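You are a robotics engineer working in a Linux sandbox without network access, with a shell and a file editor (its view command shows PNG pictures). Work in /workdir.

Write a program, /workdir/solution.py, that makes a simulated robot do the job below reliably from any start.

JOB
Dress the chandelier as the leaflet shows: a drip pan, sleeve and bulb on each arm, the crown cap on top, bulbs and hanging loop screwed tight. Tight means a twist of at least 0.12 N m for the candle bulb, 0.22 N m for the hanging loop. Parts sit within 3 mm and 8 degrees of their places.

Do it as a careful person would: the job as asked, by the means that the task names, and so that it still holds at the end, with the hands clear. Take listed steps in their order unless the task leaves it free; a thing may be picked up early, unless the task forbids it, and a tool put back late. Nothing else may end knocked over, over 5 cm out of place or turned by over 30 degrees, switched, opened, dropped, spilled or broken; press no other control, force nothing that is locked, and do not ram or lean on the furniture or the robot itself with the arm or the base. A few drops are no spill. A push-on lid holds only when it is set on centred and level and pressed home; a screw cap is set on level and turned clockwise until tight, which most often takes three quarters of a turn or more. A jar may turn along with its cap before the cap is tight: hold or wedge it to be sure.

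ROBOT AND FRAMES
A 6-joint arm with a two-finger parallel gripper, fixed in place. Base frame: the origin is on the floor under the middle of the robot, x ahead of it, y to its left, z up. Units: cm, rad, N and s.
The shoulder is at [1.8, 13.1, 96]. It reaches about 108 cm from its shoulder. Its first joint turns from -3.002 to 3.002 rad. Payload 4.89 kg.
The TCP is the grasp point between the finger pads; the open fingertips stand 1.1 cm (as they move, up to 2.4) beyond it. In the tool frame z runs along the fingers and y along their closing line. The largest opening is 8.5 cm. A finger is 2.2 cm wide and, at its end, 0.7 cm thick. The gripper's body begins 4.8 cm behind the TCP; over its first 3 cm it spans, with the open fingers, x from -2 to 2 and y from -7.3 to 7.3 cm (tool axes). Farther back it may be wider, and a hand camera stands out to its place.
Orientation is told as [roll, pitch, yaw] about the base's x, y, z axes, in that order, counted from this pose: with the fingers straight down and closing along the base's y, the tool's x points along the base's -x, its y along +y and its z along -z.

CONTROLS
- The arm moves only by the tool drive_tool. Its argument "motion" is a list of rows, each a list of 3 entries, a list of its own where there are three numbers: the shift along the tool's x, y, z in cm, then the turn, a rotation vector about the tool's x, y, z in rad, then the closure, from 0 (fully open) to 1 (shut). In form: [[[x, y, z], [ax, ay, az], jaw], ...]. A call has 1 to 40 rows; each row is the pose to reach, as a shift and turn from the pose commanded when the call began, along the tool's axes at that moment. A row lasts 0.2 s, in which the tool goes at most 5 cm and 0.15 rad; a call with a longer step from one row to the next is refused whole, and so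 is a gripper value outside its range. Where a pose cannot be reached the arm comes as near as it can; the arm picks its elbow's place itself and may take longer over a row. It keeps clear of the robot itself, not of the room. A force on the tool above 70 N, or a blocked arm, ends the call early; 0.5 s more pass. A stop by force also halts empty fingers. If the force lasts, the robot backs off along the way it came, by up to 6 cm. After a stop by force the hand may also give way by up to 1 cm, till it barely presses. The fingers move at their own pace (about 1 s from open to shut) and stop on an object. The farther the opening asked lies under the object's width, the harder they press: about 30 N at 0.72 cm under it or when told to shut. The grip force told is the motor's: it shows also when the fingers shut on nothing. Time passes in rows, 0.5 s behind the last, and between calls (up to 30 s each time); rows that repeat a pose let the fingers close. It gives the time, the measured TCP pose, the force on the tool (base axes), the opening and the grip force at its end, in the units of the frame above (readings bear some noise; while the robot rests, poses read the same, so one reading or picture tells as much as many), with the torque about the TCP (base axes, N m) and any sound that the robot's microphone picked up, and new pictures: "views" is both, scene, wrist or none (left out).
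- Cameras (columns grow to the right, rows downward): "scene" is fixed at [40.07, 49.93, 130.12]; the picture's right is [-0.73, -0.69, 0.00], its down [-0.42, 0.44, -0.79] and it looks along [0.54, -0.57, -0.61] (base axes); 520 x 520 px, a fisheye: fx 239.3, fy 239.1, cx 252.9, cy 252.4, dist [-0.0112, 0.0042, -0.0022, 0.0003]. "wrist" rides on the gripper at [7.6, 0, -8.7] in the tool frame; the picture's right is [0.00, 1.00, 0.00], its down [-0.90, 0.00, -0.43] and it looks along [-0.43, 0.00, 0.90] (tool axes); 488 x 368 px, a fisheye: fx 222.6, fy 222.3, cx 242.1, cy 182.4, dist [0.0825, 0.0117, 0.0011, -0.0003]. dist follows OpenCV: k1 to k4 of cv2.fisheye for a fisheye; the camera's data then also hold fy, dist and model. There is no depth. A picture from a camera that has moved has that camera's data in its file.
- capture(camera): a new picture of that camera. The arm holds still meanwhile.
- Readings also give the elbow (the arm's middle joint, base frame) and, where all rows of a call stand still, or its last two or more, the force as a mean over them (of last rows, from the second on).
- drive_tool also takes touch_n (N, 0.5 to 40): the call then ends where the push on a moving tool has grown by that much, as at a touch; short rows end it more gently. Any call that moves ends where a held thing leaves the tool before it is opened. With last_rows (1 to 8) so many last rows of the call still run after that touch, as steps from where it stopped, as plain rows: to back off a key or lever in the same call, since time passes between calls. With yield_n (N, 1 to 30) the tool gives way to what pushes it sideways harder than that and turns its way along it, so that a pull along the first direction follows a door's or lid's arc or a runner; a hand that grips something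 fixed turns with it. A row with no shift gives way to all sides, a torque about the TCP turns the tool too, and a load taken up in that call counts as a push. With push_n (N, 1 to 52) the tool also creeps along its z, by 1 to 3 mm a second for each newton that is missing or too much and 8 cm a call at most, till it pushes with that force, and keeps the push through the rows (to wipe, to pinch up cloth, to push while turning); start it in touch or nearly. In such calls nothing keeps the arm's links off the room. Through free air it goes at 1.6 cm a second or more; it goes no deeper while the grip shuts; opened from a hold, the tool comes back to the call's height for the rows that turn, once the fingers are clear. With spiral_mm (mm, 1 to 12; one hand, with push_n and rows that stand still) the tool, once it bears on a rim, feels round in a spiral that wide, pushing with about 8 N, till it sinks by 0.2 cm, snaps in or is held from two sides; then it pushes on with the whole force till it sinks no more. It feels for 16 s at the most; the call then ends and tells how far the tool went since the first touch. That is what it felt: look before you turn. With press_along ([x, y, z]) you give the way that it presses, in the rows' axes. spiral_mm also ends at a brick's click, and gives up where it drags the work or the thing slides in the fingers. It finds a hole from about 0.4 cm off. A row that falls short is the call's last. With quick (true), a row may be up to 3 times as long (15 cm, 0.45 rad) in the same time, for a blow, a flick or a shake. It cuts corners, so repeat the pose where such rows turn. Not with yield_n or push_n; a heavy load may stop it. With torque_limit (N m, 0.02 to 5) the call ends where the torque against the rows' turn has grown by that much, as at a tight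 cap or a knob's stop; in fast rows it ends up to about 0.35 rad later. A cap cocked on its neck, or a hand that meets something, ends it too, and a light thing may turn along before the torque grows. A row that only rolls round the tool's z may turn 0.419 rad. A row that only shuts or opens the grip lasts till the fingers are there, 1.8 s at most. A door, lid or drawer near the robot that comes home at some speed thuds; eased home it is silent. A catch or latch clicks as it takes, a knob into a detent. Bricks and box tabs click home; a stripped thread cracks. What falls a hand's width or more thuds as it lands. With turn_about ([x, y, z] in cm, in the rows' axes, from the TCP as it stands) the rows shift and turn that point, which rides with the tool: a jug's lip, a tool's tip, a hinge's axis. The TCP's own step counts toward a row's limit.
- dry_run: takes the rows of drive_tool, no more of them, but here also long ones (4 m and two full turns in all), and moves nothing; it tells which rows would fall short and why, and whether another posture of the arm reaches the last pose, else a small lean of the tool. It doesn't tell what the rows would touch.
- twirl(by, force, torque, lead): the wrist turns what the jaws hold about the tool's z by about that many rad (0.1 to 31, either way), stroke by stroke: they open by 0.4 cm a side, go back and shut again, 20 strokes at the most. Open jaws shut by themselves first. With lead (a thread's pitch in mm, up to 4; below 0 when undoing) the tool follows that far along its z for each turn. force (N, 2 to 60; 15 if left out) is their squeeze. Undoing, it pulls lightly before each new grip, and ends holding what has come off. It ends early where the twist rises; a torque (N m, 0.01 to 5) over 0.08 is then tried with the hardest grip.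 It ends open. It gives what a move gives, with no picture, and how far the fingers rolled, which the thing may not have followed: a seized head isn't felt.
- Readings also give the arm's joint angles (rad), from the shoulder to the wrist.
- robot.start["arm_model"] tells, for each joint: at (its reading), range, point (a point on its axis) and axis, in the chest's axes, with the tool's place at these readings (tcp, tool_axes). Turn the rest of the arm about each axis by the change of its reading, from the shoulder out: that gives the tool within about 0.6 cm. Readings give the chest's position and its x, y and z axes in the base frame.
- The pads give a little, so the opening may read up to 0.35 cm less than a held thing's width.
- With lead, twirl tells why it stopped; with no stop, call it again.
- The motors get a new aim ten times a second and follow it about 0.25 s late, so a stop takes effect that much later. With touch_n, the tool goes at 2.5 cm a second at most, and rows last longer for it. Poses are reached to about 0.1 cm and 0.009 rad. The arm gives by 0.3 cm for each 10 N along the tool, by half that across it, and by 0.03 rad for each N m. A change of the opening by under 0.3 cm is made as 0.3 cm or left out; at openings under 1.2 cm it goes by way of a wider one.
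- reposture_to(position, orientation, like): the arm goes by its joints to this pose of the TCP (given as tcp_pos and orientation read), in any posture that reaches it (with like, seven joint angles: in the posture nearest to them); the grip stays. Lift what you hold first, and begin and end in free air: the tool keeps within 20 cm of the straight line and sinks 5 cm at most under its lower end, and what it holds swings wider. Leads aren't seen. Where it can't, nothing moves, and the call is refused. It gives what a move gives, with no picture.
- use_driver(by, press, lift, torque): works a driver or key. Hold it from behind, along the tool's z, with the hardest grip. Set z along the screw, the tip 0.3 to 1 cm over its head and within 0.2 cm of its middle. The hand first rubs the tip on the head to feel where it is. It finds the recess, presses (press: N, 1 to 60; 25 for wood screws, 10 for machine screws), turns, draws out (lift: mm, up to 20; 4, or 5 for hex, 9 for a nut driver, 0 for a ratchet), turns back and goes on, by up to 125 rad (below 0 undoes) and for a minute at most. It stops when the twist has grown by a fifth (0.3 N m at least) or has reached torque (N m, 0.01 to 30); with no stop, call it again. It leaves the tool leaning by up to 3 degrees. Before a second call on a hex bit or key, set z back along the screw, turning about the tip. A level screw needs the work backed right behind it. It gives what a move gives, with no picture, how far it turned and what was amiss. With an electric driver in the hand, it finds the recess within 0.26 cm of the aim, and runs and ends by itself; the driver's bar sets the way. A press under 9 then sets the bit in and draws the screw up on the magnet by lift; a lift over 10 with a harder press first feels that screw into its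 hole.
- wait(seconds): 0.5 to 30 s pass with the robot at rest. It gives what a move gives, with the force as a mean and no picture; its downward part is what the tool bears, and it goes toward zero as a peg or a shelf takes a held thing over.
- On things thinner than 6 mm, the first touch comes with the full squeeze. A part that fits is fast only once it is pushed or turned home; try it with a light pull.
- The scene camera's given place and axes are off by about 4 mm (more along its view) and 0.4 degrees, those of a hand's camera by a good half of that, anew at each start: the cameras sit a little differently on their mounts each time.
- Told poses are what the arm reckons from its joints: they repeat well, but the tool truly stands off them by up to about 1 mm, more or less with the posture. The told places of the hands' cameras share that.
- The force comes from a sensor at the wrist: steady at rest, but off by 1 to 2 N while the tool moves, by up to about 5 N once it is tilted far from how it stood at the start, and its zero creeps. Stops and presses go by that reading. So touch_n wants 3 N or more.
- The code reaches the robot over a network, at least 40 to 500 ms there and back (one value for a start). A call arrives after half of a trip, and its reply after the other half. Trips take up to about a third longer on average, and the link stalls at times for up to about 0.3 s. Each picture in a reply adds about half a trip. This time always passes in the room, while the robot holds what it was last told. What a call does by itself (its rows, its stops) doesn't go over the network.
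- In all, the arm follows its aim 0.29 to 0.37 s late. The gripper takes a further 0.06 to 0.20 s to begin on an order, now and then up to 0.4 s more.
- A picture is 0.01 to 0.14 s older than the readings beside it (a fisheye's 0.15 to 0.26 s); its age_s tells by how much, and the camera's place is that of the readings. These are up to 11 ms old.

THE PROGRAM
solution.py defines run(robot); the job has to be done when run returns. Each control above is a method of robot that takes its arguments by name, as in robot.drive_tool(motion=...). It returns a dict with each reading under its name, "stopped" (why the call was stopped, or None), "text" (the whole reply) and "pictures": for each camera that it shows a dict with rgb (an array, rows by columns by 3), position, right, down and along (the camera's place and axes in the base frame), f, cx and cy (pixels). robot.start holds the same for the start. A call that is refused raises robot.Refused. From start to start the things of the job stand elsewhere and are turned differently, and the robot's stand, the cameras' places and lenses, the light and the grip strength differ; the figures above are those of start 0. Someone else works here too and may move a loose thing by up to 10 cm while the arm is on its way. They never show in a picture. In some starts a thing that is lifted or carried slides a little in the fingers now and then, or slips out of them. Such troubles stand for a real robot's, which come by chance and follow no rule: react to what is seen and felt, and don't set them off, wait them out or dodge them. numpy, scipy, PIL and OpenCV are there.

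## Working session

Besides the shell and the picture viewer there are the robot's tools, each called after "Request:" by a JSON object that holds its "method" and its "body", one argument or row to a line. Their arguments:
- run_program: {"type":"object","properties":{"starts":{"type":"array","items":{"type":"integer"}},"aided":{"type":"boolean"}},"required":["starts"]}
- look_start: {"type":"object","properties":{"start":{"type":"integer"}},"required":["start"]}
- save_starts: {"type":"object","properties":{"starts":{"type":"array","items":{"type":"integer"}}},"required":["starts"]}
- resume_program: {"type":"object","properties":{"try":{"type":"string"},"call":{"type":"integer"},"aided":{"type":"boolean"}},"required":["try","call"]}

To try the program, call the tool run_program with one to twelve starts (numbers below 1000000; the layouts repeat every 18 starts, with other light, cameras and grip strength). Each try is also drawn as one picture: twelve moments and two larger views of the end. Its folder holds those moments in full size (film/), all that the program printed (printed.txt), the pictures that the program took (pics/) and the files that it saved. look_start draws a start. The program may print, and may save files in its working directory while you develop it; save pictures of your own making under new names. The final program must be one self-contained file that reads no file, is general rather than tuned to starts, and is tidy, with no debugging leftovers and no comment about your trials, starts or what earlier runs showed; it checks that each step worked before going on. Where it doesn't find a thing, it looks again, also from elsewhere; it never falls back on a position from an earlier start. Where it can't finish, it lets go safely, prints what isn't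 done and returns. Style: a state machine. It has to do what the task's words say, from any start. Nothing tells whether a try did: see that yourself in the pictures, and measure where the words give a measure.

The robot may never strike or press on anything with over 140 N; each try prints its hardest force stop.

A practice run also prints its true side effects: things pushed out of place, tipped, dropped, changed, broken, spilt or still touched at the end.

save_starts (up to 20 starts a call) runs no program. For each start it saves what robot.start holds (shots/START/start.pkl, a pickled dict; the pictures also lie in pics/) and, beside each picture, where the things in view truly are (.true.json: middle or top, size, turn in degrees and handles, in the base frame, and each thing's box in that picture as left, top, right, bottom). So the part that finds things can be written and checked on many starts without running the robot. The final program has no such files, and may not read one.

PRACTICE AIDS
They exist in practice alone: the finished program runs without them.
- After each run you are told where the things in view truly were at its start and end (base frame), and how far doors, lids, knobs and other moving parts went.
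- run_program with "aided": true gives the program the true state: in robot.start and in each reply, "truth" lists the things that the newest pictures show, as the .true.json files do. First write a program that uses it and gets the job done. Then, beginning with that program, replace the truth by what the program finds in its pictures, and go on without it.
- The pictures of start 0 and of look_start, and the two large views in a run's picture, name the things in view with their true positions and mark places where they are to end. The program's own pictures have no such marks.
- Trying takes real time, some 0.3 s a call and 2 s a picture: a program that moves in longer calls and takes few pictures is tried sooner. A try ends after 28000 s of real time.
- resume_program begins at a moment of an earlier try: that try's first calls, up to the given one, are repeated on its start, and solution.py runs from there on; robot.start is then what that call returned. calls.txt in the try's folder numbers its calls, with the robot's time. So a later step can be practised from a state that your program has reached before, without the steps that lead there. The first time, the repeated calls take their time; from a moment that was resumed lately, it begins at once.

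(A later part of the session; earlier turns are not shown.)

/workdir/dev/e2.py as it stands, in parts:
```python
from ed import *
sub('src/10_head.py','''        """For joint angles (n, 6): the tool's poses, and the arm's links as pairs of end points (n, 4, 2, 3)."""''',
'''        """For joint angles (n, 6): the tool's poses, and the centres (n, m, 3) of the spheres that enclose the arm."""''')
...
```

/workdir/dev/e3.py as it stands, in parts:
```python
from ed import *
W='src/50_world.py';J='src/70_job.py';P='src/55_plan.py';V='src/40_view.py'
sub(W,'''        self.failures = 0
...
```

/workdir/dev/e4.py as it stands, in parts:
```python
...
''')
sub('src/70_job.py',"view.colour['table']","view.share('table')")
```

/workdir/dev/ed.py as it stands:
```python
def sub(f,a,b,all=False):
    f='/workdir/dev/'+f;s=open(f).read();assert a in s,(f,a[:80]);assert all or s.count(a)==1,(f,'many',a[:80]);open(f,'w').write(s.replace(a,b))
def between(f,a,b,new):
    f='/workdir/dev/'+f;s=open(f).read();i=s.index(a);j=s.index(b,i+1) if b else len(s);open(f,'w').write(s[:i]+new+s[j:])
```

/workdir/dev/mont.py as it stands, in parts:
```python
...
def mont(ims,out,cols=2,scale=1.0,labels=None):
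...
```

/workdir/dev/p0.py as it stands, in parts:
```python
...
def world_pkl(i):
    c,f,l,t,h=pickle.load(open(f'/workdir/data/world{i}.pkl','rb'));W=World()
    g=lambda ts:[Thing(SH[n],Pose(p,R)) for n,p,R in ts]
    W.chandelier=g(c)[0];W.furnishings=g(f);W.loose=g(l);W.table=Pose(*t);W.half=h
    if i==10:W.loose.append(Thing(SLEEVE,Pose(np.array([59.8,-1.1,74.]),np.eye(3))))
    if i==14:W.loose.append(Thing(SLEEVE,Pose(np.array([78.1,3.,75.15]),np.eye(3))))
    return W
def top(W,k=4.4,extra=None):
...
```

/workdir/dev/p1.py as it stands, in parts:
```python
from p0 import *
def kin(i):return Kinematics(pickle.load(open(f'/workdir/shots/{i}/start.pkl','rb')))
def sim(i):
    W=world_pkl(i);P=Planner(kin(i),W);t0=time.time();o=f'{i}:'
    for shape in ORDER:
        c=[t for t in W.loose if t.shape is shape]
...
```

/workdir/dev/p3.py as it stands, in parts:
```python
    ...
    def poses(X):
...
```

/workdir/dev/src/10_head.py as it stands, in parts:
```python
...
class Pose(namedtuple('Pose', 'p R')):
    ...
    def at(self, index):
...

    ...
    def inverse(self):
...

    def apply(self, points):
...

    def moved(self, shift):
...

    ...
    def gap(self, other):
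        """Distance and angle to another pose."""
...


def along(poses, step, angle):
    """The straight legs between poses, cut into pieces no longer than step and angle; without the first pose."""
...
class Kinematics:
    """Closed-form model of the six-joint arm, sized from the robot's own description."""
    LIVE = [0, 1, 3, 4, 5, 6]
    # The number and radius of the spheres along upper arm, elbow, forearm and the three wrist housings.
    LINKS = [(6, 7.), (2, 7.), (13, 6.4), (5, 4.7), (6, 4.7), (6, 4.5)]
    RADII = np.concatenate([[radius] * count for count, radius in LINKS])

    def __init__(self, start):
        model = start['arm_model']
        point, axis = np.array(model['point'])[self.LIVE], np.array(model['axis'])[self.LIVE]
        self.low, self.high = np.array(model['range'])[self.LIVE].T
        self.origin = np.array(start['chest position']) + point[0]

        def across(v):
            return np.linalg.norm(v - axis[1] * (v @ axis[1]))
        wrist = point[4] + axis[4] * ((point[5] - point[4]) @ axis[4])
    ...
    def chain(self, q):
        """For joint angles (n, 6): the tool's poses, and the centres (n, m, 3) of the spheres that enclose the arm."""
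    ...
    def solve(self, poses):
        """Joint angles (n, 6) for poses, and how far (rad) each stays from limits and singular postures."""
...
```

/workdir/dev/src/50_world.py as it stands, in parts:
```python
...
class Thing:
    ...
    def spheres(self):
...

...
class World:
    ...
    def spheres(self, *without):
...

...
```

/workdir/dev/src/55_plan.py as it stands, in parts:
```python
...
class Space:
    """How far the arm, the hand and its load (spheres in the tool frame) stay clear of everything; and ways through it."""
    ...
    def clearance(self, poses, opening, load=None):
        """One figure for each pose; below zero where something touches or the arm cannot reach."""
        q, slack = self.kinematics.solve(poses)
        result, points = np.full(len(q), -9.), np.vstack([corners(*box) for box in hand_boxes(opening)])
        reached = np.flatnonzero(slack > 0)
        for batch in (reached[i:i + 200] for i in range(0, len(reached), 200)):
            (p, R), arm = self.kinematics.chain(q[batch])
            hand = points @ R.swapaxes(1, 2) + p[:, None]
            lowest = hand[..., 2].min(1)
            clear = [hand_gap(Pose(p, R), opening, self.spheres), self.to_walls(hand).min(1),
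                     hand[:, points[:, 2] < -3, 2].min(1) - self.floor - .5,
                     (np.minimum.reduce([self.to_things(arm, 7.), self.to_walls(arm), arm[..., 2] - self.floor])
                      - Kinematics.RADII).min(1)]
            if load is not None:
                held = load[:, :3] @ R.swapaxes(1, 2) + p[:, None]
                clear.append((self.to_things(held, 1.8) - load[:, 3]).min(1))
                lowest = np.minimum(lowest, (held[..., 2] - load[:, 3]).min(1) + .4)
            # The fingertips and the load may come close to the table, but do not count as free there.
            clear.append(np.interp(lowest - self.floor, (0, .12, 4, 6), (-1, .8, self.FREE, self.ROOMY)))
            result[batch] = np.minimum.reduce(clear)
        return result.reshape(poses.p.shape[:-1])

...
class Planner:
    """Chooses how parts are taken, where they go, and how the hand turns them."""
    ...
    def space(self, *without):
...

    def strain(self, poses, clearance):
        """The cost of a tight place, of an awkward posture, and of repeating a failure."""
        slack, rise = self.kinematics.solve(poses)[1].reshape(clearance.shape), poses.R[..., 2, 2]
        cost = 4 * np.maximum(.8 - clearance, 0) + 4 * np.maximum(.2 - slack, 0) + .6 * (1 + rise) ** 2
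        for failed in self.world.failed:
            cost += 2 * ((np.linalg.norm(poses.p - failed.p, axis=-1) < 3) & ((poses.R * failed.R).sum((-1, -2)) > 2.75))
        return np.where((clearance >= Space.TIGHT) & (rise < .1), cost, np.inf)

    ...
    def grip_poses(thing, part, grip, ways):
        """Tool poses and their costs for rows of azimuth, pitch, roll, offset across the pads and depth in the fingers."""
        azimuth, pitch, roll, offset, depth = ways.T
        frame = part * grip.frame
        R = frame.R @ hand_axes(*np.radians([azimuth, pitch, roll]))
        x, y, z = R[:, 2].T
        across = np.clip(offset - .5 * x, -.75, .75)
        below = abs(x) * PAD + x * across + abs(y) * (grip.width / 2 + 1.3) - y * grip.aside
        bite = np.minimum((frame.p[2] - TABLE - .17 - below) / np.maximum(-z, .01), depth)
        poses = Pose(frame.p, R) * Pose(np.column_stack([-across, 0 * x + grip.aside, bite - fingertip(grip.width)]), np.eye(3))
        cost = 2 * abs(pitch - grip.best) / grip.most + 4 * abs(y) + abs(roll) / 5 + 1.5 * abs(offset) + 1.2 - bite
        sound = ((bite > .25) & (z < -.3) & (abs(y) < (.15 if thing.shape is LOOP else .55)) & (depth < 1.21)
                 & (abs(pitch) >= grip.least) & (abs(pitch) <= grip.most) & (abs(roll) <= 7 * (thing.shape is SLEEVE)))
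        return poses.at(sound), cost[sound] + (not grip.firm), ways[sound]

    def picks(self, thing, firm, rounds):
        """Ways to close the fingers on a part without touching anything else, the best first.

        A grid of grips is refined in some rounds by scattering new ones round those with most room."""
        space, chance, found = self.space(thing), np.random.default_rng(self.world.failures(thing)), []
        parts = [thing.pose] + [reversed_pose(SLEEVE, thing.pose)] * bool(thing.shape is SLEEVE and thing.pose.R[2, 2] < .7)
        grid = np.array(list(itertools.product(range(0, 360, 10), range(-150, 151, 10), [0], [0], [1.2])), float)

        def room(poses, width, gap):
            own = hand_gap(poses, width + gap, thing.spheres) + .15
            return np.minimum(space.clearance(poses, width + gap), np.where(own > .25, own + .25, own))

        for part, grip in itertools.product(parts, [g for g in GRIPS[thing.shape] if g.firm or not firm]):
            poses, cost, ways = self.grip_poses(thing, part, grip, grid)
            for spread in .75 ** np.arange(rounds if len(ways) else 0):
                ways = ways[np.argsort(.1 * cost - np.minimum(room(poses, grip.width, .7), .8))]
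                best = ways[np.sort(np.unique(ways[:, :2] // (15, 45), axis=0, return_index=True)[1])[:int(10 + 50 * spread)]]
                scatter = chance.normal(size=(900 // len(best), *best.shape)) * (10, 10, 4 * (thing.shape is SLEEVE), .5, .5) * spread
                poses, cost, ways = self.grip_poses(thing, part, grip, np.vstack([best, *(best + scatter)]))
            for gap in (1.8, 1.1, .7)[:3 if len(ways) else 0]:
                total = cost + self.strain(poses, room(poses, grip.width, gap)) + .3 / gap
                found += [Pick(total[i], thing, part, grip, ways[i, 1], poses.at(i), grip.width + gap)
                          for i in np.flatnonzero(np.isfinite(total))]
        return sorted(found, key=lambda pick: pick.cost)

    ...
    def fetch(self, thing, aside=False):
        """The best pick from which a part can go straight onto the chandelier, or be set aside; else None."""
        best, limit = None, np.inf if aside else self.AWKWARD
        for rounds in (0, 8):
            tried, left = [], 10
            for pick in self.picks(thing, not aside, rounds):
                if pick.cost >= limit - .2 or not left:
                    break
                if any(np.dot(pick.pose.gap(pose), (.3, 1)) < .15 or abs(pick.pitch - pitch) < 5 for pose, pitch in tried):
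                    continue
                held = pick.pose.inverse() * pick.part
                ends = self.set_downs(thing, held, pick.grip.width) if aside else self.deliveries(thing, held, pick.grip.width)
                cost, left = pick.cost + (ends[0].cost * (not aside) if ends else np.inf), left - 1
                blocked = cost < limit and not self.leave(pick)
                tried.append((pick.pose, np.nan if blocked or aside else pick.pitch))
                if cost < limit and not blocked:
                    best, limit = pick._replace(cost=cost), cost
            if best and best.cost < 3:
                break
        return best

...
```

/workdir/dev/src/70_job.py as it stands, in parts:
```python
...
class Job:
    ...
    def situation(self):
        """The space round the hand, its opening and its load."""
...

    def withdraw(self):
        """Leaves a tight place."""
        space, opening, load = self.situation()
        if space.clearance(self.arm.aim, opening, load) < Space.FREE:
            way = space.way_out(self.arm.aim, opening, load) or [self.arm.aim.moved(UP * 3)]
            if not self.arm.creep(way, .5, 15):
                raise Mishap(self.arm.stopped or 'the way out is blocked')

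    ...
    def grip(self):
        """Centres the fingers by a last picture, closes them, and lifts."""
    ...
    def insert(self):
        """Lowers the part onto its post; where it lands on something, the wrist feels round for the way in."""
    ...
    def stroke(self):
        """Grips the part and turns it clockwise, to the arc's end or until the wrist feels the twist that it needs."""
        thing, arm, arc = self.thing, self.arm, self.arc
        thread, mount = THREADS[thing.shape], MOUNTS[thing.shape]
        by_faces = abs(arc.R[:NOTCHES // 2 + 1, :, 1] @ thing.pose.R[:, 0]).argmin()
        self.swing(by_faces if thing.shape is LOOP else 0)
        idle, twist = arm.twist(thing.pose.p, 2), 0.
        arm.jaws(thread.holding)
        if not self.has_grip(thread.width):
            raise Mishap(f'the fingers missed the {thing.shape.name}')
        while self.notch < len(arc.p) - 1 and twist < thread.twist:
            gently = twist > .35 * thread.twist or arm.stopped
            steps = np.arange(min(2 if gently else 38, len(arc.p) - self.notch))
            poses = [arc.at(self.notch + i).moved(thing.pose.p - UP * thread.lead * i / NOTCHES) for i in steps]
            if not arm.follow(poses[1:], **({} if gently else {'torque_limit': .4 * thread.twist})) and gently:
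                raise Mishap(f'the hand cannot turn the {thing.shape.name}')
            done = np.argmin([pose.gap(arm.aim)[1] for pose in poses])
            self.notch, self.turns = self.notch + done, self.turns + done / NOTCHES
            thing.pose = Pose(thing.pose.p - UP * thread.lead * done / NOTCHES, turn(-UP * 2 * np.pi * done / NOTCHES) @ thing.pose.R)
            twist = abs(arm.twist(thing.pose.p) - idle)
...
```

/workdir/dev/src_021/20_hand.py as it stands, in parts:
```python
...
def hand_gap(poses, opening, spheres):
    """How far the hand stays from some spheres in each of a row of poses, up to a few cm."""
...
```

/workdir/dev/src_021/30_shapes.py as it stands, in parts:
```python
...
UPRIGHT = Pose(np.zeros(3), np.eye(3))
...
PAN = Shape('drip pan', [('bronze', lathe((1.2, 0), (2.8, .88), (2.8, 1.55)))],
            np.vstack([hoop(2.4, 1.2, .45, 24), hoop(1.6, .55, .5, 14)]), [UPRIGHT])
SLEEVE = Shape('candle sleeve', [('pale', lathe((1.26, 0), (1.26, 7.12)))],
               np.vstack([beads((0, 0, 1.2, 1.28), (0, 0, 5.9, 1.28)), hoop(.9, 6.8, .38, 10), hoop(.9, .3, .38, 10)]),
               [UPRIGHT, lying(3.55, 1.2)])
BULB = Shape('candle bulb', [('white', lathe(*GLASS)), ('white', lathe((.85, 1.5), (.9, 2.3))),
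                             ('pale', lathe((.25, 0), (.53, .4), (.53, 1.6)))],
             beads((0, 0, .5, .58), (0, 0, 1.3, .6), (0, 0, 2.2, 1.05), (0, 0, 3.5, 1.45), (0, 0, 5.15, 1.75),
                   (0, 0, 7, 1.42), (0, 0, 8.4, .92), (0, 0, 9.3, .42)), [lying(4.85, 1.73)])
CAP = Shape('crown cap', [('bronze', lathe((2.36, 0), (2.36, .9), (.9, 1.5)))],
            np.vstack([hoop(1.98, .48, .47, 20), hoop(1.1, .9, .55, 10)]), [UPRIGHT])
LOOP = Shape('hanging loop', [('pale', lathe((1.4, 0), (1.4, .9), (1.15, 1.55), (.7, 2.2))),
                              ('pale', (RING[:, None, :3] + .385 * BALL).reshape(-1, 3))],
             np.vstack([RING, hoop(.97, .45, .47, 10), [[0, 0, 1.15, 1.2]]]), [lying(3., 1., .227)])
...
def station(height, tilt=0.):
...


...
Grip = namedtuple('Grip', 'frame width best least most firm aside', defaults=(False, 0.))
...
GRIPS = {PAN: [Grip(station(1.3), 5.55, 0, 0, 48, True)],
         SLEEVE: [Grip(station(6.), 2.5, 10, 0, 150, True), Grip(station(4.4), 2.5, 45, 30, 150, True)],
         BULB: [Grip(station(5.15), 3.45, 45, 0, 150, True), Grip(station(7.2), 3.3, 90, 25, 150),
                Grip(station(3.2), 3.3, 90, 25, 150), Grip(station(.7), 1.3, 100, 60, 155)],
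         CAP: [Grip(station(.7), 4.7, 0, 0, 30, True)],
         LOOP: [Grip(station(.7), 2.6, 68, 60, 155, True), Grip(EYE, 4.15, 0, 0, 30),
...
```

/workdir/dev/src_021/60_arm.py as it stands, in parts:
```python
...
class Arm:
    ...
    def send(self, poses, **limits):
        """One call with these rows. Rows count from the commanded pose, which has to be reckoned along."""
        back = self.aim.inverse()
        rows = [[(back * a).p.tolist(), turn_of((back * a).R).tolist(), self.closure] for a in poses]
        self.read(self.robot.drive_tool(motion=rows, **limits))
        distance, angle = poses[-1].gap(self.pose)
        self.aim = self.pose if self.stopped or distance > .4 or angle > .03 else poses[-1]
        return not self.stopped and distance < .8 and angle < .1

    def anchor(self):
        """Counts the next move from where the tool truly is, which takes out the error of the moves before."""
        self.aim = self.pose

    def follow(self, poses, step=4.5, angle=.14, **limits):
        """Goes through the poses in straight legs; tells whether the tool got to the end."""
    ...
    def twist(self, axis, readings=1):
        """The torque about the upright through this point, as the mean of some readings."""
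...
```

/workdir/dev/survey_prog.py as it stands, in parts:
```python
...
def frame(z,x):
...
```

```bash
cd /workdir/dev; cat > e5.py <<'E'
from ed import *
A='src/60_arm.py';J='src/70_job.py';P='src/55_plan.py'
between(A,"        distance, angle = poses[-1].gap(self.pose)","    def anchor",'''        distance, angle = poses[-1].gap(self.pose)
        arrived = not self.stopped and distance < .8 + .01 * self.aim.gap(poses[-1])[0] and angle < .1
        if self.stopped and 'measured' not in self.stopped:
            self.aim = min([self.aim] + along([self.aim] + poses, .05, .005), key=lambda a: np.dot(a.gap(self.pose), (1, 10)))
        else:
            self.aim = poses[-1] if arrived else self.pose
        return arrived

''')
sub(J,'''        space, opening, load = self.situation()
        legs = space.route''','''        space, opening, load = self.situation()
        self.arm.anchor()
        legs = space.route''')
sub(J,'''        idle, twist = arm.twist(thing.pose.p, 2), 0.
''','''        idle, twist, bias = arm.twist(thing.pose.p, 2), 0., arm.force
''')
sub(J,'''            gently = twist''','''            # A push from the side shows that the true axis lies that way.
            push = (arm.force - bias) * (1, 1, 0)
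            thing.pose = thing.pose.moved(.015 * (push - np.clip(push, -2.5, 2.5)))
            gently = twist''')
sub(P,'''            if load is not None:
                held =''','''            clear.append(2 * (np.linalg.norm(hand[:, -32:, None] - arm[:, None, Kinematics.ELBOW_ROOM], axis=3).min((1, 2)) - 5))
            if load is not None:
                held =''')
sub(P,'Kinematics.ELBOW_ROOM','Kinematics.NEAR_HAND')
sub('src/10_head.py','''for count, radius in LINKS])
''','''for count, radius in LINKS])
    NEAR_HAND = np.s_[17:23]        # those of them that the hand and its camera can fold back onto
''')
sub(P,'''        return poses.at(sound), cost[sound]''','''        sound[sound] = hand_gap(poses.at(sound), grip.width + .3, thing.spheres) > -.05 if sound.any() else False
        return poses.at(sound), cost[sound]''')
E
python3 e5.py; cat > g1.py <<'E'
from p1 import *
for s,rest in ((PAN,0),(SLEEVE,0),(SLEEVE,1),(BULB,0),(CAP,0),(LOOP,0)):
    t=Thing(s,UPRIGHT.moved(np.array([60,0,74.]))*s.rests[rest])
    grid = np.array(list(itertools.product(range(0, 360, 10), range(-150, 151, 10), [0], [0], [1.2])), float)
    for g in GRIPS[s]:
        P,c,w=Planner.grip_poses(t,t.pose,g,grid)
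        if len(w):print(s.name,rest,g.frame.p[2],g.width,len(w),sorted(set(w[:,1].astype(int).tolist())),hand_gap(P,g.width+.3,t.spheres).min().round(2))
        else:print(s.name,rest,g.frame.p[2],'none')
E
python3 g1.py; sed -i 's/> -.05 if sound.any/> -5 if sound.any/' src/55_plan.py; echo; python3 g1.py;  sed -i 's/> -5 if sound.any/> -.05 if sound.any/' src/55_plan.py; grep -B9 "#86 " ../runs/024_start8/log.txt | grep pick; grep -h "pick.*h 0.7 w 1.3" ../runs/02[14]*/log.txt | cut -c1-70
```

```text
drip pan 0 1.3 5.55 324 [-40, -30, -20, -10, 0, 10, 20, 30, 40] 0.07
candle sleeve 0 6.0 2.5 540 [-70, -60, -50, -40, -30, -20, -10, 0, 10, 20, 30, 40, 50, 60, 70] 0.12
candle sleeve 0 4.4 2.5 360 [-70, -60, -50, -40, -30, 30, 40, 50, 60, 70] 0.12
candle sleeve 1 6.0 2.5 48 [-150, -140, -130, -120, -110, -100, -90, -80, -70, -60, -50, -40, -30, -20, 20, 30, 40, 50, 60, 70, 80, 90, 100, 110, 120, 130, 140, 150] 0.12
candle sleeve 1 4.4 2.5 46 [-150, -140, -130, -120, -110, -100, -90, -80, -70, -60, -50, -40, -30, 30, 40, 50, 60, 70, 80, 90, 100, 110, 120, 130, 140, 150] 0.12
candle bulb 0 5.15 3.45 104 [-150, -140, -130, -120, -110, -100, -90, -80, -70, -60, -50, -40, -30, -20, 20, 30, 40, 50, 60, 70, 80, 90, 100, 110, 120, 130, 140, 150] 0.12
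candle bulb 0 7.2 3.3 98 [-150, -140, -130, -120, -110, -100, -90, -80, -70, -60, -50, -40, -30, 30, 40, 50, 60, 70, 80, 90, 100, 110, 120, 130, 140, 150] 0.06
candle bulb 0 3.2 3.3 98 [-150, -140, -130, -120, -110, -100, -90, -80, -70, -60, -50, -40, -30, 30, 40, 50, 60, 70, 80, 90, 100, 110, 120, 130, 140, 150] 0.05
candle bulb 0 0.7 1.3 4 [-150, 150] -0.05
crown cap 0 0.7 4.7 108 [-10, 0, 10] 0.05
hanging loop 0 0.7 2.6 20 [-150, -140, -130, -120, -110, -100, -90, -80, -70, -60, 60, 70, 80, 90, 100, 110, 120, 130, 140, 150] 0.01
hanging loop 0 3.9 4.15 70 [-20, -10, 0, 10, 20] 0.02
hanging loop 0 3.9 1.45 73 [-20, -10, 0, 10, 20] -0.05
hanging loop 0 3.9 1.45 73 [-20, -10, 0, 10, 20] -0.05

drip pan 0 1.3 5.55 324 [-40, -30, -20, -10, 0, 10, 20, 30, 40] 0.07
candle sleeve 0 6.0 2.5 540 [-70, -60, -50, -40, -30, -20, -10, 0, 10, 20, 30, 40, 50, 60, 70] 0.12
candle sleeve 0 4.4 2.5 360 [-70, -60, -50, -40, -30, 30, 40, 50, 60, 70] 0.12
candle sleeve 1 6.0 2.5 48 [-150, -140, -130, -120, -110, -100, -90, -80, -70, -60, -50, -40, -30, -20, 20, 30, 40, 50, 60, 70, 80, 90, 100, 110, 120, 130, 140, 150] 0.12
candle sleeve 1 4.4 2.5 46 [-150, -140, -130, -120, -110, -100, -90, -80, -70, -60, -50, -40, -30, 30, 40, 50, 60, 70, 80, 90, 100, 110, 120, 130, 140, 150] 0.12
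candle bulb 0 5.15 3.45 104 [-150, -140, -130, -120, -110, -100, -90, -80, -70, -60, -50, -40, -30, -20, 20, 30, 40, 50, 60, 70, 80, 90, 100, 110, 120, 130, 140, 150] 0.12
candle bulb 0 7.2 3.3 98 [-150, -140, -130, -120, -110, -100, -90, -80, -70, -60, -50, -40, -30, 30, 40, 50, 60, 70, 80, 90, 100, 110, 120, 130, 140, 150] 0.06
candle bulb 0 3.2 3.3 98 [-150, -140, -130, -120, -110, -100, -90, -80, -70, -60, -50, -40, -30, 30, 40, 50, 60, 70, 80, 90, 100, 110, 120, 130, 140, 150] 0.05
candle bulb 0 0.7 1.3 128 [-150, -140, -130, -120, -110, -100, -90, -80, -70, -60, 60, 70, 80, 90, 100, 110, 120, 130, 140, 150] -0.38
crown cap 0 0.7 4.7 108 [-10, 0, 10] 0.05
hanging loop 0 0.7 2.6 20 [-150, -140, -130, -120, -110, -100, -90, -80, -70, -60, 60, 70, 80, 90, 100, 110, 120, 130, 140, 150] 0.01
hanging loop 0 3.9 4.15 180 [-20, -10, 0, 10, 20] -1.59
hanging loop 0 3.9 1.45 180 [-20, -10, 0, 10, 20] -1.6
hanging loop 0 3.9 1.45 180 [-20, -10, 0, 10, 20] -1.6
   pick aside=True cost 1.6 h 0.7 w 1.3 pitch 90 open 3.1 at [ 52.8  -
   pick aside=True cost 1.2 h 0.7 w 1.3 pitch 100 open 3.1 at [ 63.21 
   pick aside=True cost 1.3 h 0.7 w 1.3 pitch 110 open 3.1 at [ 57.56 
   pick aside=True cost 1.2 h 0.7 w 1.3 pitch 100 open 3.1 at [77.1  -
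   pick aside=True cost 5.5 h 0.7 w 1.3 pitch 103 open 2.4 at [ 51.67 
   pick aside=True cost 9.7 h 0.7 w 1.3 pitch -120 open 2.0 at [ 47.28
   pick aside=True cost 2.8 h 0.7 w 1.3 pitch 90 open 3.1 at [61.11  3
   pick aside=True cost 1.5 h 0.7 w 1.3 pitch 120 open 3.1 at [ 57.71 
   pick aside=True cost 2.6 h 0.7 w 1.3 pitch 92 open 3.1 at [ 57.68 -
```

```bash
cd /workdir/dev; cat > e6.py <<'E'
from ed import *
P='src/55_plan.py'
sub(P,'''        sound[sound] = hand_gap(poses.at(sound), grip.width + .3, thing.spheres) > -.05 if sound.any() else False
''','''        sound &= hand_gap(poses, grip.width + .3, thing.spheres) > -.05
''')
sub('src/30_shapes.py','Grip(station(.7), 1.3, 100, 60, 155)','Grip(station(.3), 1.3, 90, 60, 155)')
E
python3 e6.py; python3 g1.py | grep bulb; python3 p0.py; python3 - <<'E'
import sys;sys.path.insert(0,'/workdir/dev')
from p0 import *
mont([top(world_pkl(i),6) for i in (6,12,14,15)],'m.png',2,1,['6','12','14','15'])
E
cat p5.py p6.py | head -60
```

```text
candle bulb 0 5.15 3.45 104 [-150, -140, -130, -120, -110, -100, -90, -80, -70, -60, -50, -40, -30, -20, 20, 30, 40, 50, 60, 70, 80, 90, 100, 110, 120, 130, 140, 150] 0.12
candle bulb 0 7.2 3.3 98 [-150, -140, -130, -120, -110, -100, -90, -80, -70, -60, -50, -40, -30, 30, 40, 50, 60, 70, 80, 90, 100, 110, 120, 130, 140, 150] 0.06
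candle bulb 0 3.2 3.3 98 [-150, -140, -130, -120, -110, -100, -90, -80, -70, -60, -50, -40, -30, 30, 40, 50, 60, 70, 80, 90, 100, 110, 120, 130, 140, 150] 0.05
candle bulb 0 0.3 1.3 80 [-150, -140, -130, -120, -110, -100, -90, -80, -70, -60, 60, 70, 80, 90, 100, 110, 120, 130, 140, 150] -0.05
from p2 import *
ims=[]
for i,xy in eval(sys.argv[1]):
    W=world_pkl(i);t=near(W,xy);P=Planner(kin(i),W)
    for r in (0,8):
        ps=P.picks(t,False,r);print(i,t.shape.name,r,len(ps),[(round(float(p.cost),1),float(p.grip.frame.p[2]),int(p.pitch),p.opening,bool(P.space().way_out(p.pose,p.opening)),bool(P.leave(p))) for p in ps[:3]])
    if ps:ims+=hand_img(W,ps[0].pose,ps[0].opening,t.middle)
mont(ims,'m.png',3,1)
from p2 import *
from scipy.optimize import differential_evolution
ims=[];L=[]
for i,xy,gi,gap in eval(sys.argv[1]):
    W=world_pkl(i);t=near(W,xy);P=Planner(kin(i),W);S=P.space(t);g=GRIPS[t.shape][gi]
    rng=np.random.default_rng(0);N=60000
    ways=rng.uniform((0,-g.most,-7*(t.shape is SLEEVE),-1,.26),(360,g.most,7*(t.shape is SLEEVE),1,1.2),(N,5))
    for k in range(5):
        poses,cost,ways=P.grip_poses(t,t.pose,g,ways);c=S.clearance(poses,g.width+gap);o=np.argsort(-c)[:100]
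        if k==0:print('  share',(c>-8).mean(),(c>0).mean(),(c>.2).mean())
        b=o[0];best=poses.at(b),c[b],ways[b]
        ways=np.vstack([ways[o],*(ways[o]+rng.normal(size=(30,*ways[o].shape))*(4,4,2*(t.shape is SLEEVE),.2,.2)*.7**k)])
    print(i,t.shape.name,best[1],best[2],P.kinematics.solve(best[0]),hand_gap(Pose.stack([best[0]]),g.width+gap,t.spheres))
    ims+=hand_img(W,best[0],g.width+gap,t.middle)
mont(ims,'m.png',6,.7)
```

View /workdir/dev/m.png

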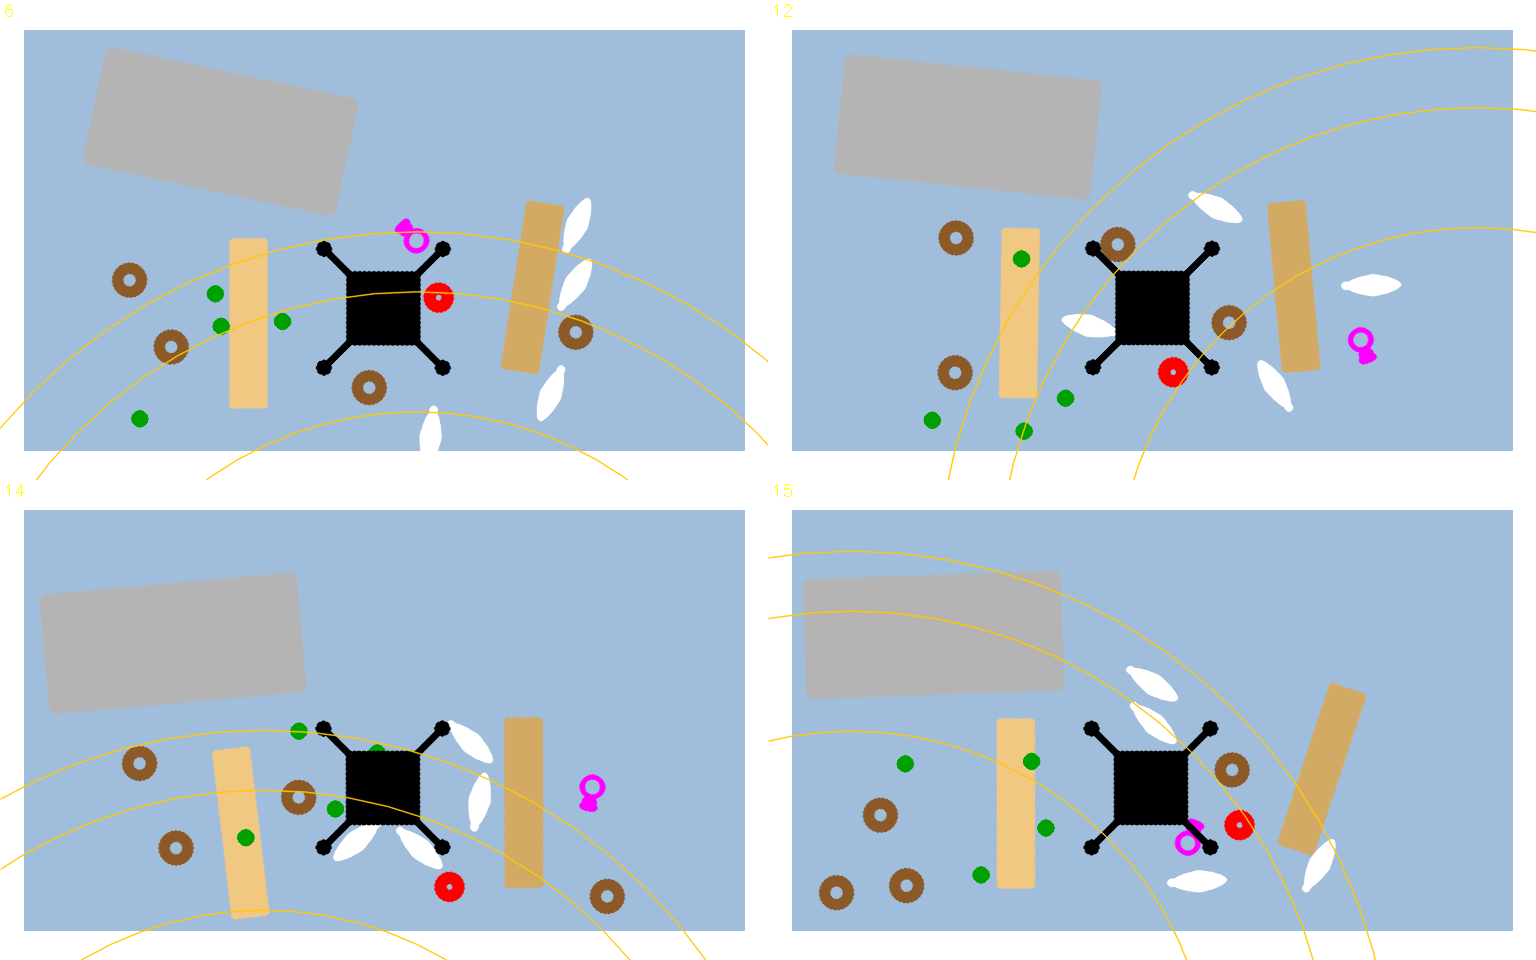

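```bash
cd /workdir/dev; cat p2.py; python3 p6.py "[(6,(69,-63),0,.7),(6,(69,-63),1,.7),(6,(69,-63),2,.7),(6,(69,-63),3,.7),(14,(92,-19),0,.7),(14,(92,-19),1,.7)]"
```

```text
from p1 import *
def hand_img(W,pose,opening,target,k=14,load=None):
    "top and two side views around target"
    ims=[];T=W.table.R
    for a,b in ((T[:,0],T[:,1]),(T[:,0],UP),(T[:,1],UP)):
        im=np.full((440,440,3),255,np.uint8);c=target+UP*9*(b@UP)
        f=lambda p:(int((220+(p-c)@a*k)*16),int((220-(p-c)@b*k)*16))
        col={PAN:(40,90,140),SLEEVE:(0,160,0),BULB:(200,200,0),CAP:(0,0,255),LOOP:(255,0,255),CHANDELIER:(0,0,0),BLOCK:(100,170,210),BOARD:(130,200,240),LEAFLET:(180,180,180)}
        for t in W.things():
            for s in t.spheres:
                if np.linalg.norm((s[:3]-target)[:2])<20:cv2.circle(im,f(s[:3]),int(s[3]*k*16),col[t.shape],1,cv2.LINE_AA,4)
        if pose is not None:
            for bx in hand_boxes(opening):
                cv2.polylines(im,[cv2.convexHull(np.array([f(p) for p in pose.apply(corners(*bx))]))],True,(255,0,0),1,cv2.LINE_AA,4)
        ims.append(im)
    return ims
def near(W,xy):return min(W.loose,key=lambda t:np.linalg.norm(t.middle[:2]-xy))
def stage(W,shape,keep):
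    for s in ORDER:
        if s is shape:break
        t=next(t for t in W.loose if t.shape is s and t is not keep);W.loose.remove(t);t.pose=Pose(W.posts(s)[0]+UP*MOUNTS[s].home,np.eye(3));W.fitted.append(t)
if __name__=='__main__':
  ims=[];L=[]
  for i,xy in eval(sys.argv[1]):
    W=world_pkl(i);t=near(W,xy);P=Planner(kin(i),W);ps=P.picks(t,fine=True);print(i,t.shape.name,t.middle,len(ps),[(round(p.cost,1),p.pitch,bool(P.leave(p))) for p in ps[:3]])
    ims.append(hand_img(W,ps[0].pose if ps else None,ps[0].opening if ps else 0,t.middle)[0]);L.append(f'{i} {t.shape.name}')
  mont(ims,'m.png',4,1,L)
  share 0.5076007931262393 0.0 0.0
6 hanging loop 0.07434835433959963 [263.209  99.415   0.     -0.616   0.361] (array([[-0.938,  1.422,  0.152,  1.519,  1.451,  2.202]]), array([0.002])) [0.217]
  share 0.7724992160551897 0.0 0.0
6 hanging loop -0.450028368644535 [58.984 -9.517  0.    -0.959  0.251] (array([[-0.922,  1.415,  0.161,  1.42 ,  1.629, -0.351]]), array([0.011])) [0.359]
  share 0.5633971291866029 0.0 0.0
6 hanging loop -0.42186002889403085 [108.682 -22.612   0.     -0.738   0.357] (array([[-0.833,  1.435,  0.15 ,  1.411,  1.927, -1.102]]), array([0.])) [0.18]
  share 0.5919916641857695 0.0 0.0
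6 hanging loop -0.29273297807768817 [67.517 -7.213  0.     0.019  0.432] (array([[-0.932,  1.41 ,  0.181,  1.482,  1.633, -0.511]]), array([0.031])) [-0.047]
  share 0.5772100539834267 0.0 0.0
14 candle sleeve -0.06968231201171876 [205.43    5.174  -2.295  -1.002   1.171] (array([[-0.365,  1.349,  0.176,  1.423,  1.569,  2.723]]), array([0.026])) [0.279]
  share 0.4951816160118606 0.0 0.0
14 candle sleeve -0.72923583984375 [146.591 -39.701   5.896   0.541   0.262] (array([[-0.214,  1.047,  1.133,  2.648,  2.105, -2.477]]), array([0.537])) [0.204]
```

View /workdir/dev/m.png

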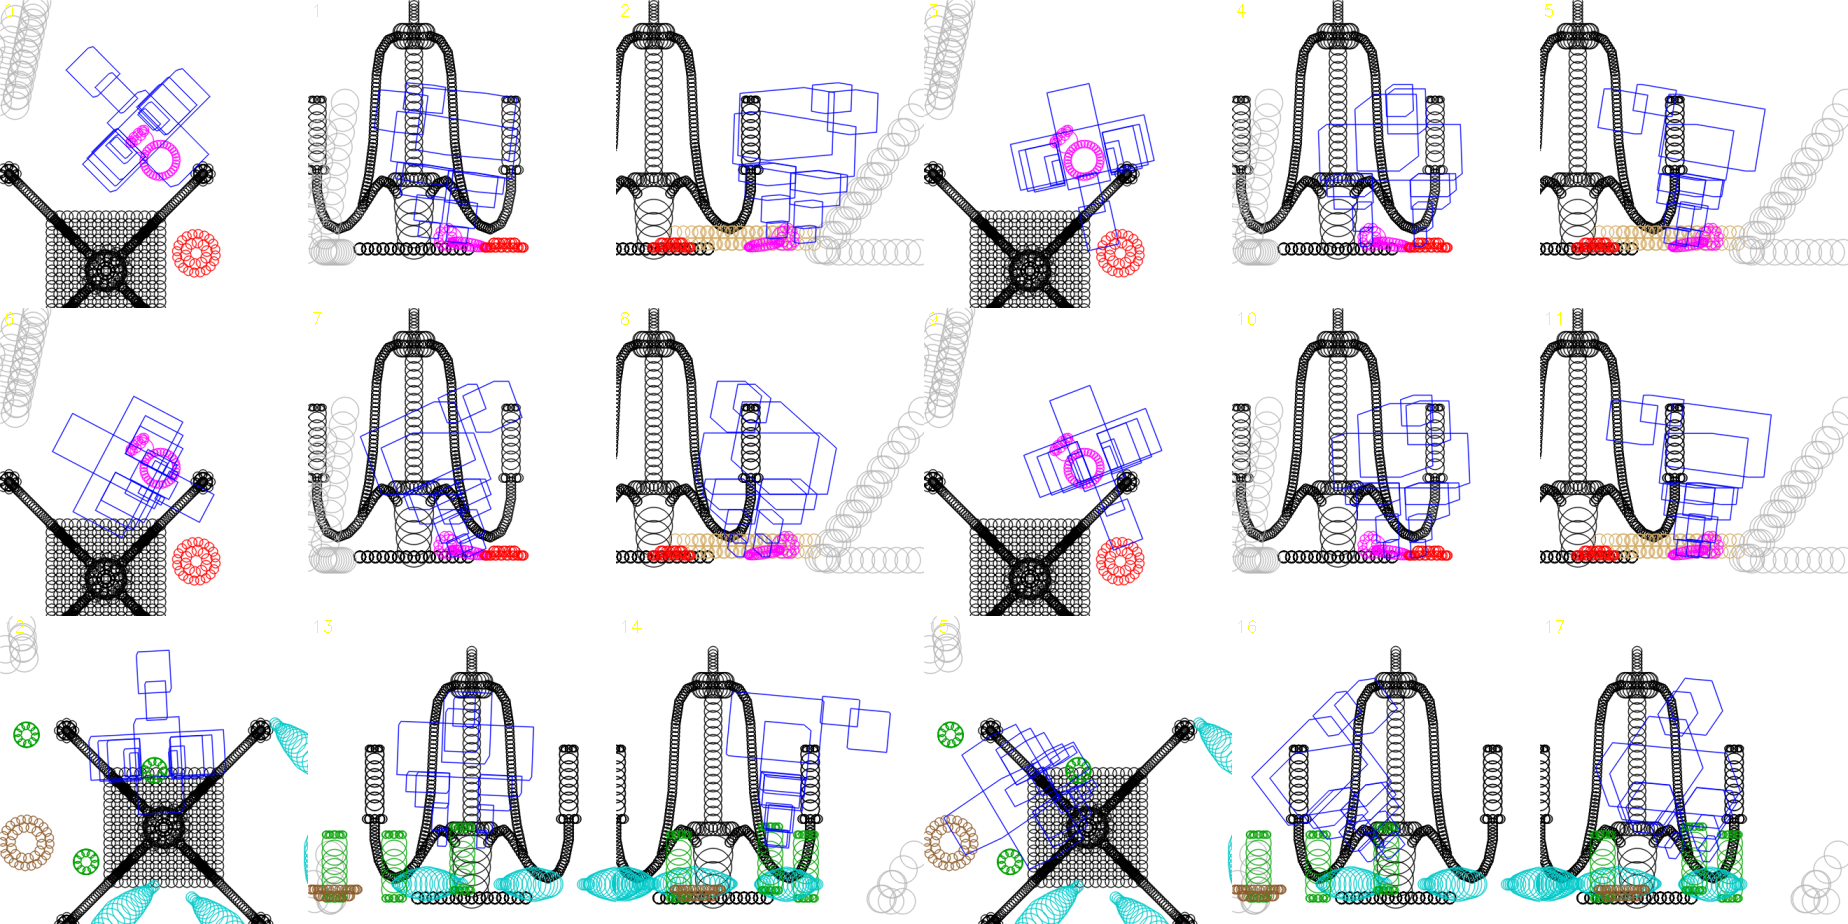

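```bash
cd /workdir/dev; cat >> p2.py <<'E'
def why(S,pose,opening):
    q,sl=S.kinematics.solve(pose);P,arm=S.kinematics.chain(q);d=np.linalg.norm(arm[0][:,None]-S.spheres[:,:3],axis=2)-S.spheres[:,3]-Kinematics.RADII[:,None]
    o=[];i=0
    for n,(c,_) in zip('upper elbow fore w1 w2 w3'.split(),Kinematics.LINKS):
        e=d[i:i+c];a,b=np.unravel_index(e.argmin(),e.shape);i+=c
        if e.min()<2:o.append(f'{n}[{a}] {e.min():.2f} at {S.world.chandelier.pose.inverse().apply(S.spheres[b,:3]).round(1)}')
    return f'hand {hand_gap(P,opening,S.spheres)[0]:.2f} '+'; '.join(o)
E
sed -i 's/^    ims+=hand_img(W,best/    print("   ",why(S,best[0],g.width+gap));ims+=hand_img(W,best/' p6.py; python3 p6.py "[(6,(69,-63),0,.7),(14,(92,-19),0,.7)]"; cat ../runs/022_start13/printed.txt | head -5; cat ../runs/023_start7/printed.txt | cut -c1-150 | grep hit
```

```text
  share 0.5076007931262393 0.0 0.0
6 hanging loop 0.07434835433959963 [263.209  99.415   0.     -0.616   0.361] (array([[-0.938,  1.422,  0.152,  1.519,  1.451,  2.202]]), array([0.002])) [0.217]
    hand 0.07 w2[0] 0.13 at [ 0.   0.  25.5]; w3[5] 1.49 at [  0.6 -14.   15.6]
  share 0.5772100539834267 0.0 0.0
14 candle sleeve -0.06968231201171876 [205.43    5.174  -2.295  -1.002   1.171] (array([[-0.365,  1.349,  0.176,  1.423,  1.569,  2.723]]), array([0.026])) [0.279]
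    hand -0.07 w3[5] 0.35 at [ 5.   0.  20.1]
clock: 604.6
tcp_pos: [80.75, 11.42, 81.02]
orientation: [0.017, -0.709, -0.532]
contact_force: [-0.6, 0.1, -0.8]
mean force: [-0.51, -0.14, -0.93]
-6 0 -1.57 hit fore [-5.2  0.1  6.2] link [ -5.5 -13.3  -6. ] tool -14.5 15.5 ['the forearm leant on something, up to 35 N']
-6 3 -1.57 hit fore [-5.3  3.   5.4] link [ -4.6 -10.4  -6. ] tool -12.0 14.6 ['the forearm leant on something, up to 22 N']
-6 -3 -1.57 hit fore [-5.1 -3.1  5.6] link [ -4.8 -16.5  -5.9] tool -17.3 15.0 ['the forearm leant on something, up to 29 N']
-3 0 -1.57 hit fore [-1.5  0.1  6.2] link [ -5.6 -13.3  -3. ] tool -13.1 16.1 ['the forearm leant on something, up to 51 N']
0 0 -1.57 hit fore [ 1.9 -0.   6. ] link [ -6.3 -13.4  -0.3] tool -12.0 17.4 ['the forearm leant on something, up to 42 N']
0 3 -1.57 hit fore [2.2 3.  5.8] link [ -6.2 -10.4   0.2] tool -9.0 17.0 ['the forearm leant on something, up to 20 N']
0 -3 -1.57 hit fore [ 1.8 -3.1  5. ] link [ -5.3 -16.5   0. ] tool -14.5 17.2 ['the forearm leant on something, up to 21 N']
0 -6 -1.57 hit fore [ 0.2 -6.   0.5] link [ -0.6 -19.4  -0. ] tool -17.1 14.0 ['the forearm leant on something, up to 27 N']
3 0 -1.57 hit fore [ 5.4 -0.   4.3] link [ -6.1 -13.4   3.3] tool -10.2 18.6 ['the forearm leant on something, up to 20 N']
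5 0 -1.57 hit fore [6.8 0.1 2.4] link [ -5.2 -13.3   5. ] tool -9.3 18.7 ['the forearm leant on something, up to 15 N']
7 0 -1.57 hit fore [ 6.9 -0.  -2.2] link [ -1.8 -13.4   7. ] tool -8.4 17.3 ['the forearm leant on something, up to 8 N']
4 4 -1.57 hit fore [5.6 4.2 2.8] link [-5.  -9.2  3.8] tool -6.3 16.9 ['the forearm leant on something, up to 18 N']
4 -4 -1.57 hit fore [ 5.  -4.1  0.5] link [ -2.8 -17.5   4.1] tool -13.4 17.6 ['the forearm leant on something, up to 22 N']
0 7 -1.57 hit fore [1.6 7.1 4.1] link [-4.4 -6.3 -0. ] tool -5.5 14.7 ['the forearm leant on something, up to 17 N']
0 10 -1.57 hit fore [ 1.8 10.   5.5] link [-5.8 -3.4 -0.2] tool -3.1 15.8 ['the forearm leant on something, up to 17 N']
0 13.4 -1.57 hit fore [ 2.1 13.4  5.4] link [-5.8 -0.  -0. ] tool -0.0 15.8 ['the forearm leant on something, up to 19 N']
0 16 -1.57 hit fore [ 2.3 16.   5.3] link [-5.8  2.6  0.2] tool 2.4 15.8 ['the forearm leant on something, up to 4 N']
0 18 -1.57 hit fore [ 0.9 18.3  2.1] link [-2.3  4.8 -0.1] tool 4.2 12.6 ['the forearm leant on something, up to 41 N']
3 13.4 -1.57 hit fore [ 5.2 13.3  3.9] link [-5.8 -0.1  3. ] tool 1.3 16.0 ['the forearm leant on something, up to 15 N']
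5 13.4 -1.57 hit fore [ 5.5 13.5 -0.5] link [-2.4  0.1  4.9] tool 2.5 13.1 ['the forearm leant on something, up to 14 N']
-3 13.4 0 hit fore [-1.6 13.4  5. ] link [-3.1 -0.   4.2] tool 1.8 13.6 ['the forearm leant on something, up to 50 N']
-6 13.4 0 hit fore [-5.1 13.4  4.5] link [-5.9 -0.   3.2] tool 1.4 16.2 ['the forearm leant on something, up to 6 N']
5 13.4 0 hit fore [ 6.1 13.4  1. ] link [ 4.9 -0.   3.8] tool 1.7 6.2 ['the forearm leant on something, up to 25 N']
10 13.4 0 hit fore [10.7 13.4 -1.9] link [ 9.9 -0.   4.5] tool 2.0 4.1 ['the wrist leant on something, up to 27 N']
13 13.4 0 hit fore [11.9 13.4 -5.9] link [13. -0.  3.] tool 1.3 4.0 ['the wrist leant on something, up to 48 N']
15 13.4 0 hit fore [11.5 13.4 -9.6] link [14.9 -0.   0.8] tool 0.3 5.0 ['the wrist leant on something, up to 19 N']
10 9 0 hit fore [ 9.7  9.  -3.9] link [10.1 -4.4  2.6] tool -2.8 4.3 ['the wrist leant on something, up to 5 N']
10 7 0 hit fore [ 8.5  7.  -5.2] link [ 9.9 -6.4  1. ] tool -5.4 3.7 ['the wrist leant on something, up to 7 N']
10 18 0 hit fore [12.2 17.6  0. ] link [10.   4.2  6.9] tool 7.0 4.1 []
10 21 0 hit fore [13.  20.6  1.4] link [10.   7.2  8.4] tool 10.3 4.1 []
10 24 0 hit fore [15.6 21.9  7.1] link [ 9.4  8.5 14.3] tool 15.0 7.2 []
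```

```bash
cd /workdir/dev; cat > e7.py <<'E'
from ed import *
P='src/55_plan.py'
sub(P,'''        cost = 4 * np.maximum(.8 - clearance, 0) + 4 * np.maximum(.2 - slack, 0) + .6 * (1 + rise) ** 2
''','''        cost = np.interp(clearance, (0, Space.TIGHT, .8), (6, 2.4, 0)) + 4 * np.maximum(.2 - slack, 0) + .6 * (1 + rise) ** 2
''')
sub(P,'np.where((clearance >= Space.TIGHT) & (rise < .1), cost, np.inf)','np.where((clearance >= 0) & (rise < .1), cost, np.inf)')
sub(P,'''            for spread in .75 ** np.arange(rounds if len(ways) else 0):
                ways = ways[np.argsort(.1 * cost - np.minimum(room(poses, grip.width, .7), .8))]
                best = ways[np.sort(np.unique(ways[:, :2] // (15, 45), axis=0, return_index=True)[1])[:int(10 + 50 * spread)]]
''','''            for spread in np.geomspace(1, .06, rounds if len(ways) else 0):
                ways = ways[np.argsort(.4 / rounds * cost - np.minimum(room(poses, grip.width, .7), .8))]
                best = ways[np.sort(np.unique(ways[:, :2] // (15, 45), axis=0, return_index=True)[1])[:int(3 + 57 * spread)]]
''')
sub(P,'''        for rounds in (0, 8):
''','''        for rounds, enough in ((0, 3), (8, 5), (24, 0))[:3 if aside else 2]:
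''')
sub(P,'if best and best.cost < 3:','if best and best.cost < enough:')
E
python3 e7.py; sed -i 's/for r in (0,8)/for r in (0,8,24)/;s/    if ps:ims/    if ps:print("    ",why(P.space(t),ps[0].pose,ps[0].opening),P.kinematics.solve(ps[0].pose)[0])\n    if ps:ims/' p5.py; time python3 p5.py "[(6,(69,-63)),(14,(92,-19)),(17,(47,-62)),(15,(48,-56)),(0,(52,-18)),(14,(78,-16))]"
```

```text
6 hanging loop 0 0 []
6 hanging loop 8 6 [(8.9, 0.7, 98, 4.4, True, True), (9.1, 0.7, 98, 3.7, True, True), (9.2, 0.7, 98, 3.3, True, True)]
6 hanging loop 24 33 [(9.2, 0.7, 98, 4.4, True, True), (9.2, 0.7, 98, 4.4, True, True), (9.2, 0.7, 98, 4.4, True, True)]
     hand 0.04 w1[4] 1.64 at [ 0.  -3.8 21.7]; w2[0] 0.03 at [ 0.   0.  25.5]; w3[5] 1.46 at [  0. -14.  15.] [[-0.941  1.425  0.161  1.529  1.435  2.198]]
14 candle sleeve 0 0 []
14 candle sleeve 8 0 []
14 candle sleeve 24 0 []
17 candle bulb 0 4 [(7.6, 0.3, 100, 2.0, True, True), (9.3, 0.3, -120, 2.0, True, True), (9.5, 0.3, -120, 2.4000000000000004, True, True)]
17 candle bulb 8 1277 [(4.9, 0.3, 90, 2.0, True, True), (5.0, 0.3, 89, 2.0, True, True), (5.0, 0.3, 89, 2.0, True, True)]
17 candle bulb 24 1181 [(5.0, 0.3, 90, 2.0, True, True), (5.0, 0.3, 90, 2.0, True, True), (5.0, 0.3, 90, 2.0, True, True)]
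     hand 0.19  [[-1.136  0.93   1.158  2.077  1.588  2.813]]
15 hanging loop 0 15 [(5.3, 3.9, -20, 5.95, True, True), (5.3, 3.9, 20, 5.95, True, True), (5.3, 3.9, -20, 5.95, True, True)]
15 hanging loop 8 4799 [(4.7, 3.9, -14, 5.25, True, True), (4.7, 3.9, -14, 5.25, True, True), (4.7, 3.9, -14, 5.25, True, True)]
15 hanging loop 24 4361 [(4.7, 3.9, -14, 5.25, True, True), (4.7, 3.9, -14, 5.25, True, True), (4.7, 3.9, -13, 5.25, True, True)]
     hand 0.59 w3[5] 1.02 at [-14.    0.   14.2] [[-1.18   0.699  1.762  2.672  1.444  2.608]]
0 candle bulb 0 44 [(5.8, 7.2, 70, 5.1, True, True), (5.9, 0.3, 120, 2.4000000000000004, True, True), (6.1, 0.3, 120, 2.0, True, True)]
0 candle bulb 8 4742 [(4.1, 0.3, 99, 2.0, True, True), (4.1, 0.3, 99, 2.0, True, True), (4.1, 0.3, 89, 2.0, True, True)]
0 candle bulb 24 3783 [(4.2, 0.3, 102, 2.0, True, True), (4.2, 0.3, 102, 2.0, True, True), (4.3, 0.3, 103, 2.0, True, True)]
     hand 0.66  [[-0.434  0.44   2.139  2.581  1.78   1.571]]
14 candle bulb 0 6 [(6.0, 0.3, 60, 2.4000000000000004, True, True), (6.0, 0.3, 60, 2.0, True, True), (7.6, 0.3, -60, 2.4000000000000004, True, True)]
14 candle bulb 8 1166 [(5.7, 0.3, 60, 2.4000000000000004, True, True), (5.7, 0.3, 60, 2.4000000000000004, True, True), (5.7, 0.3, 60, 2.4000000000000004, True, True)]
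14 candle bulb 24 1508 [(5.6, 0.3, 61, 2.4000000000000004, True, True), (5.6, 0.3, 60, 2.4000000000000004, True, True), (5.6, 0.3, 60, 2.4000000000000004, True, True)]
     hand 0.58  [[-0.516  0.851  1.799  3.329  1.312 -2.552]]
real	0m49.131s
user	0m39.118s
sys	0m10.196s
```

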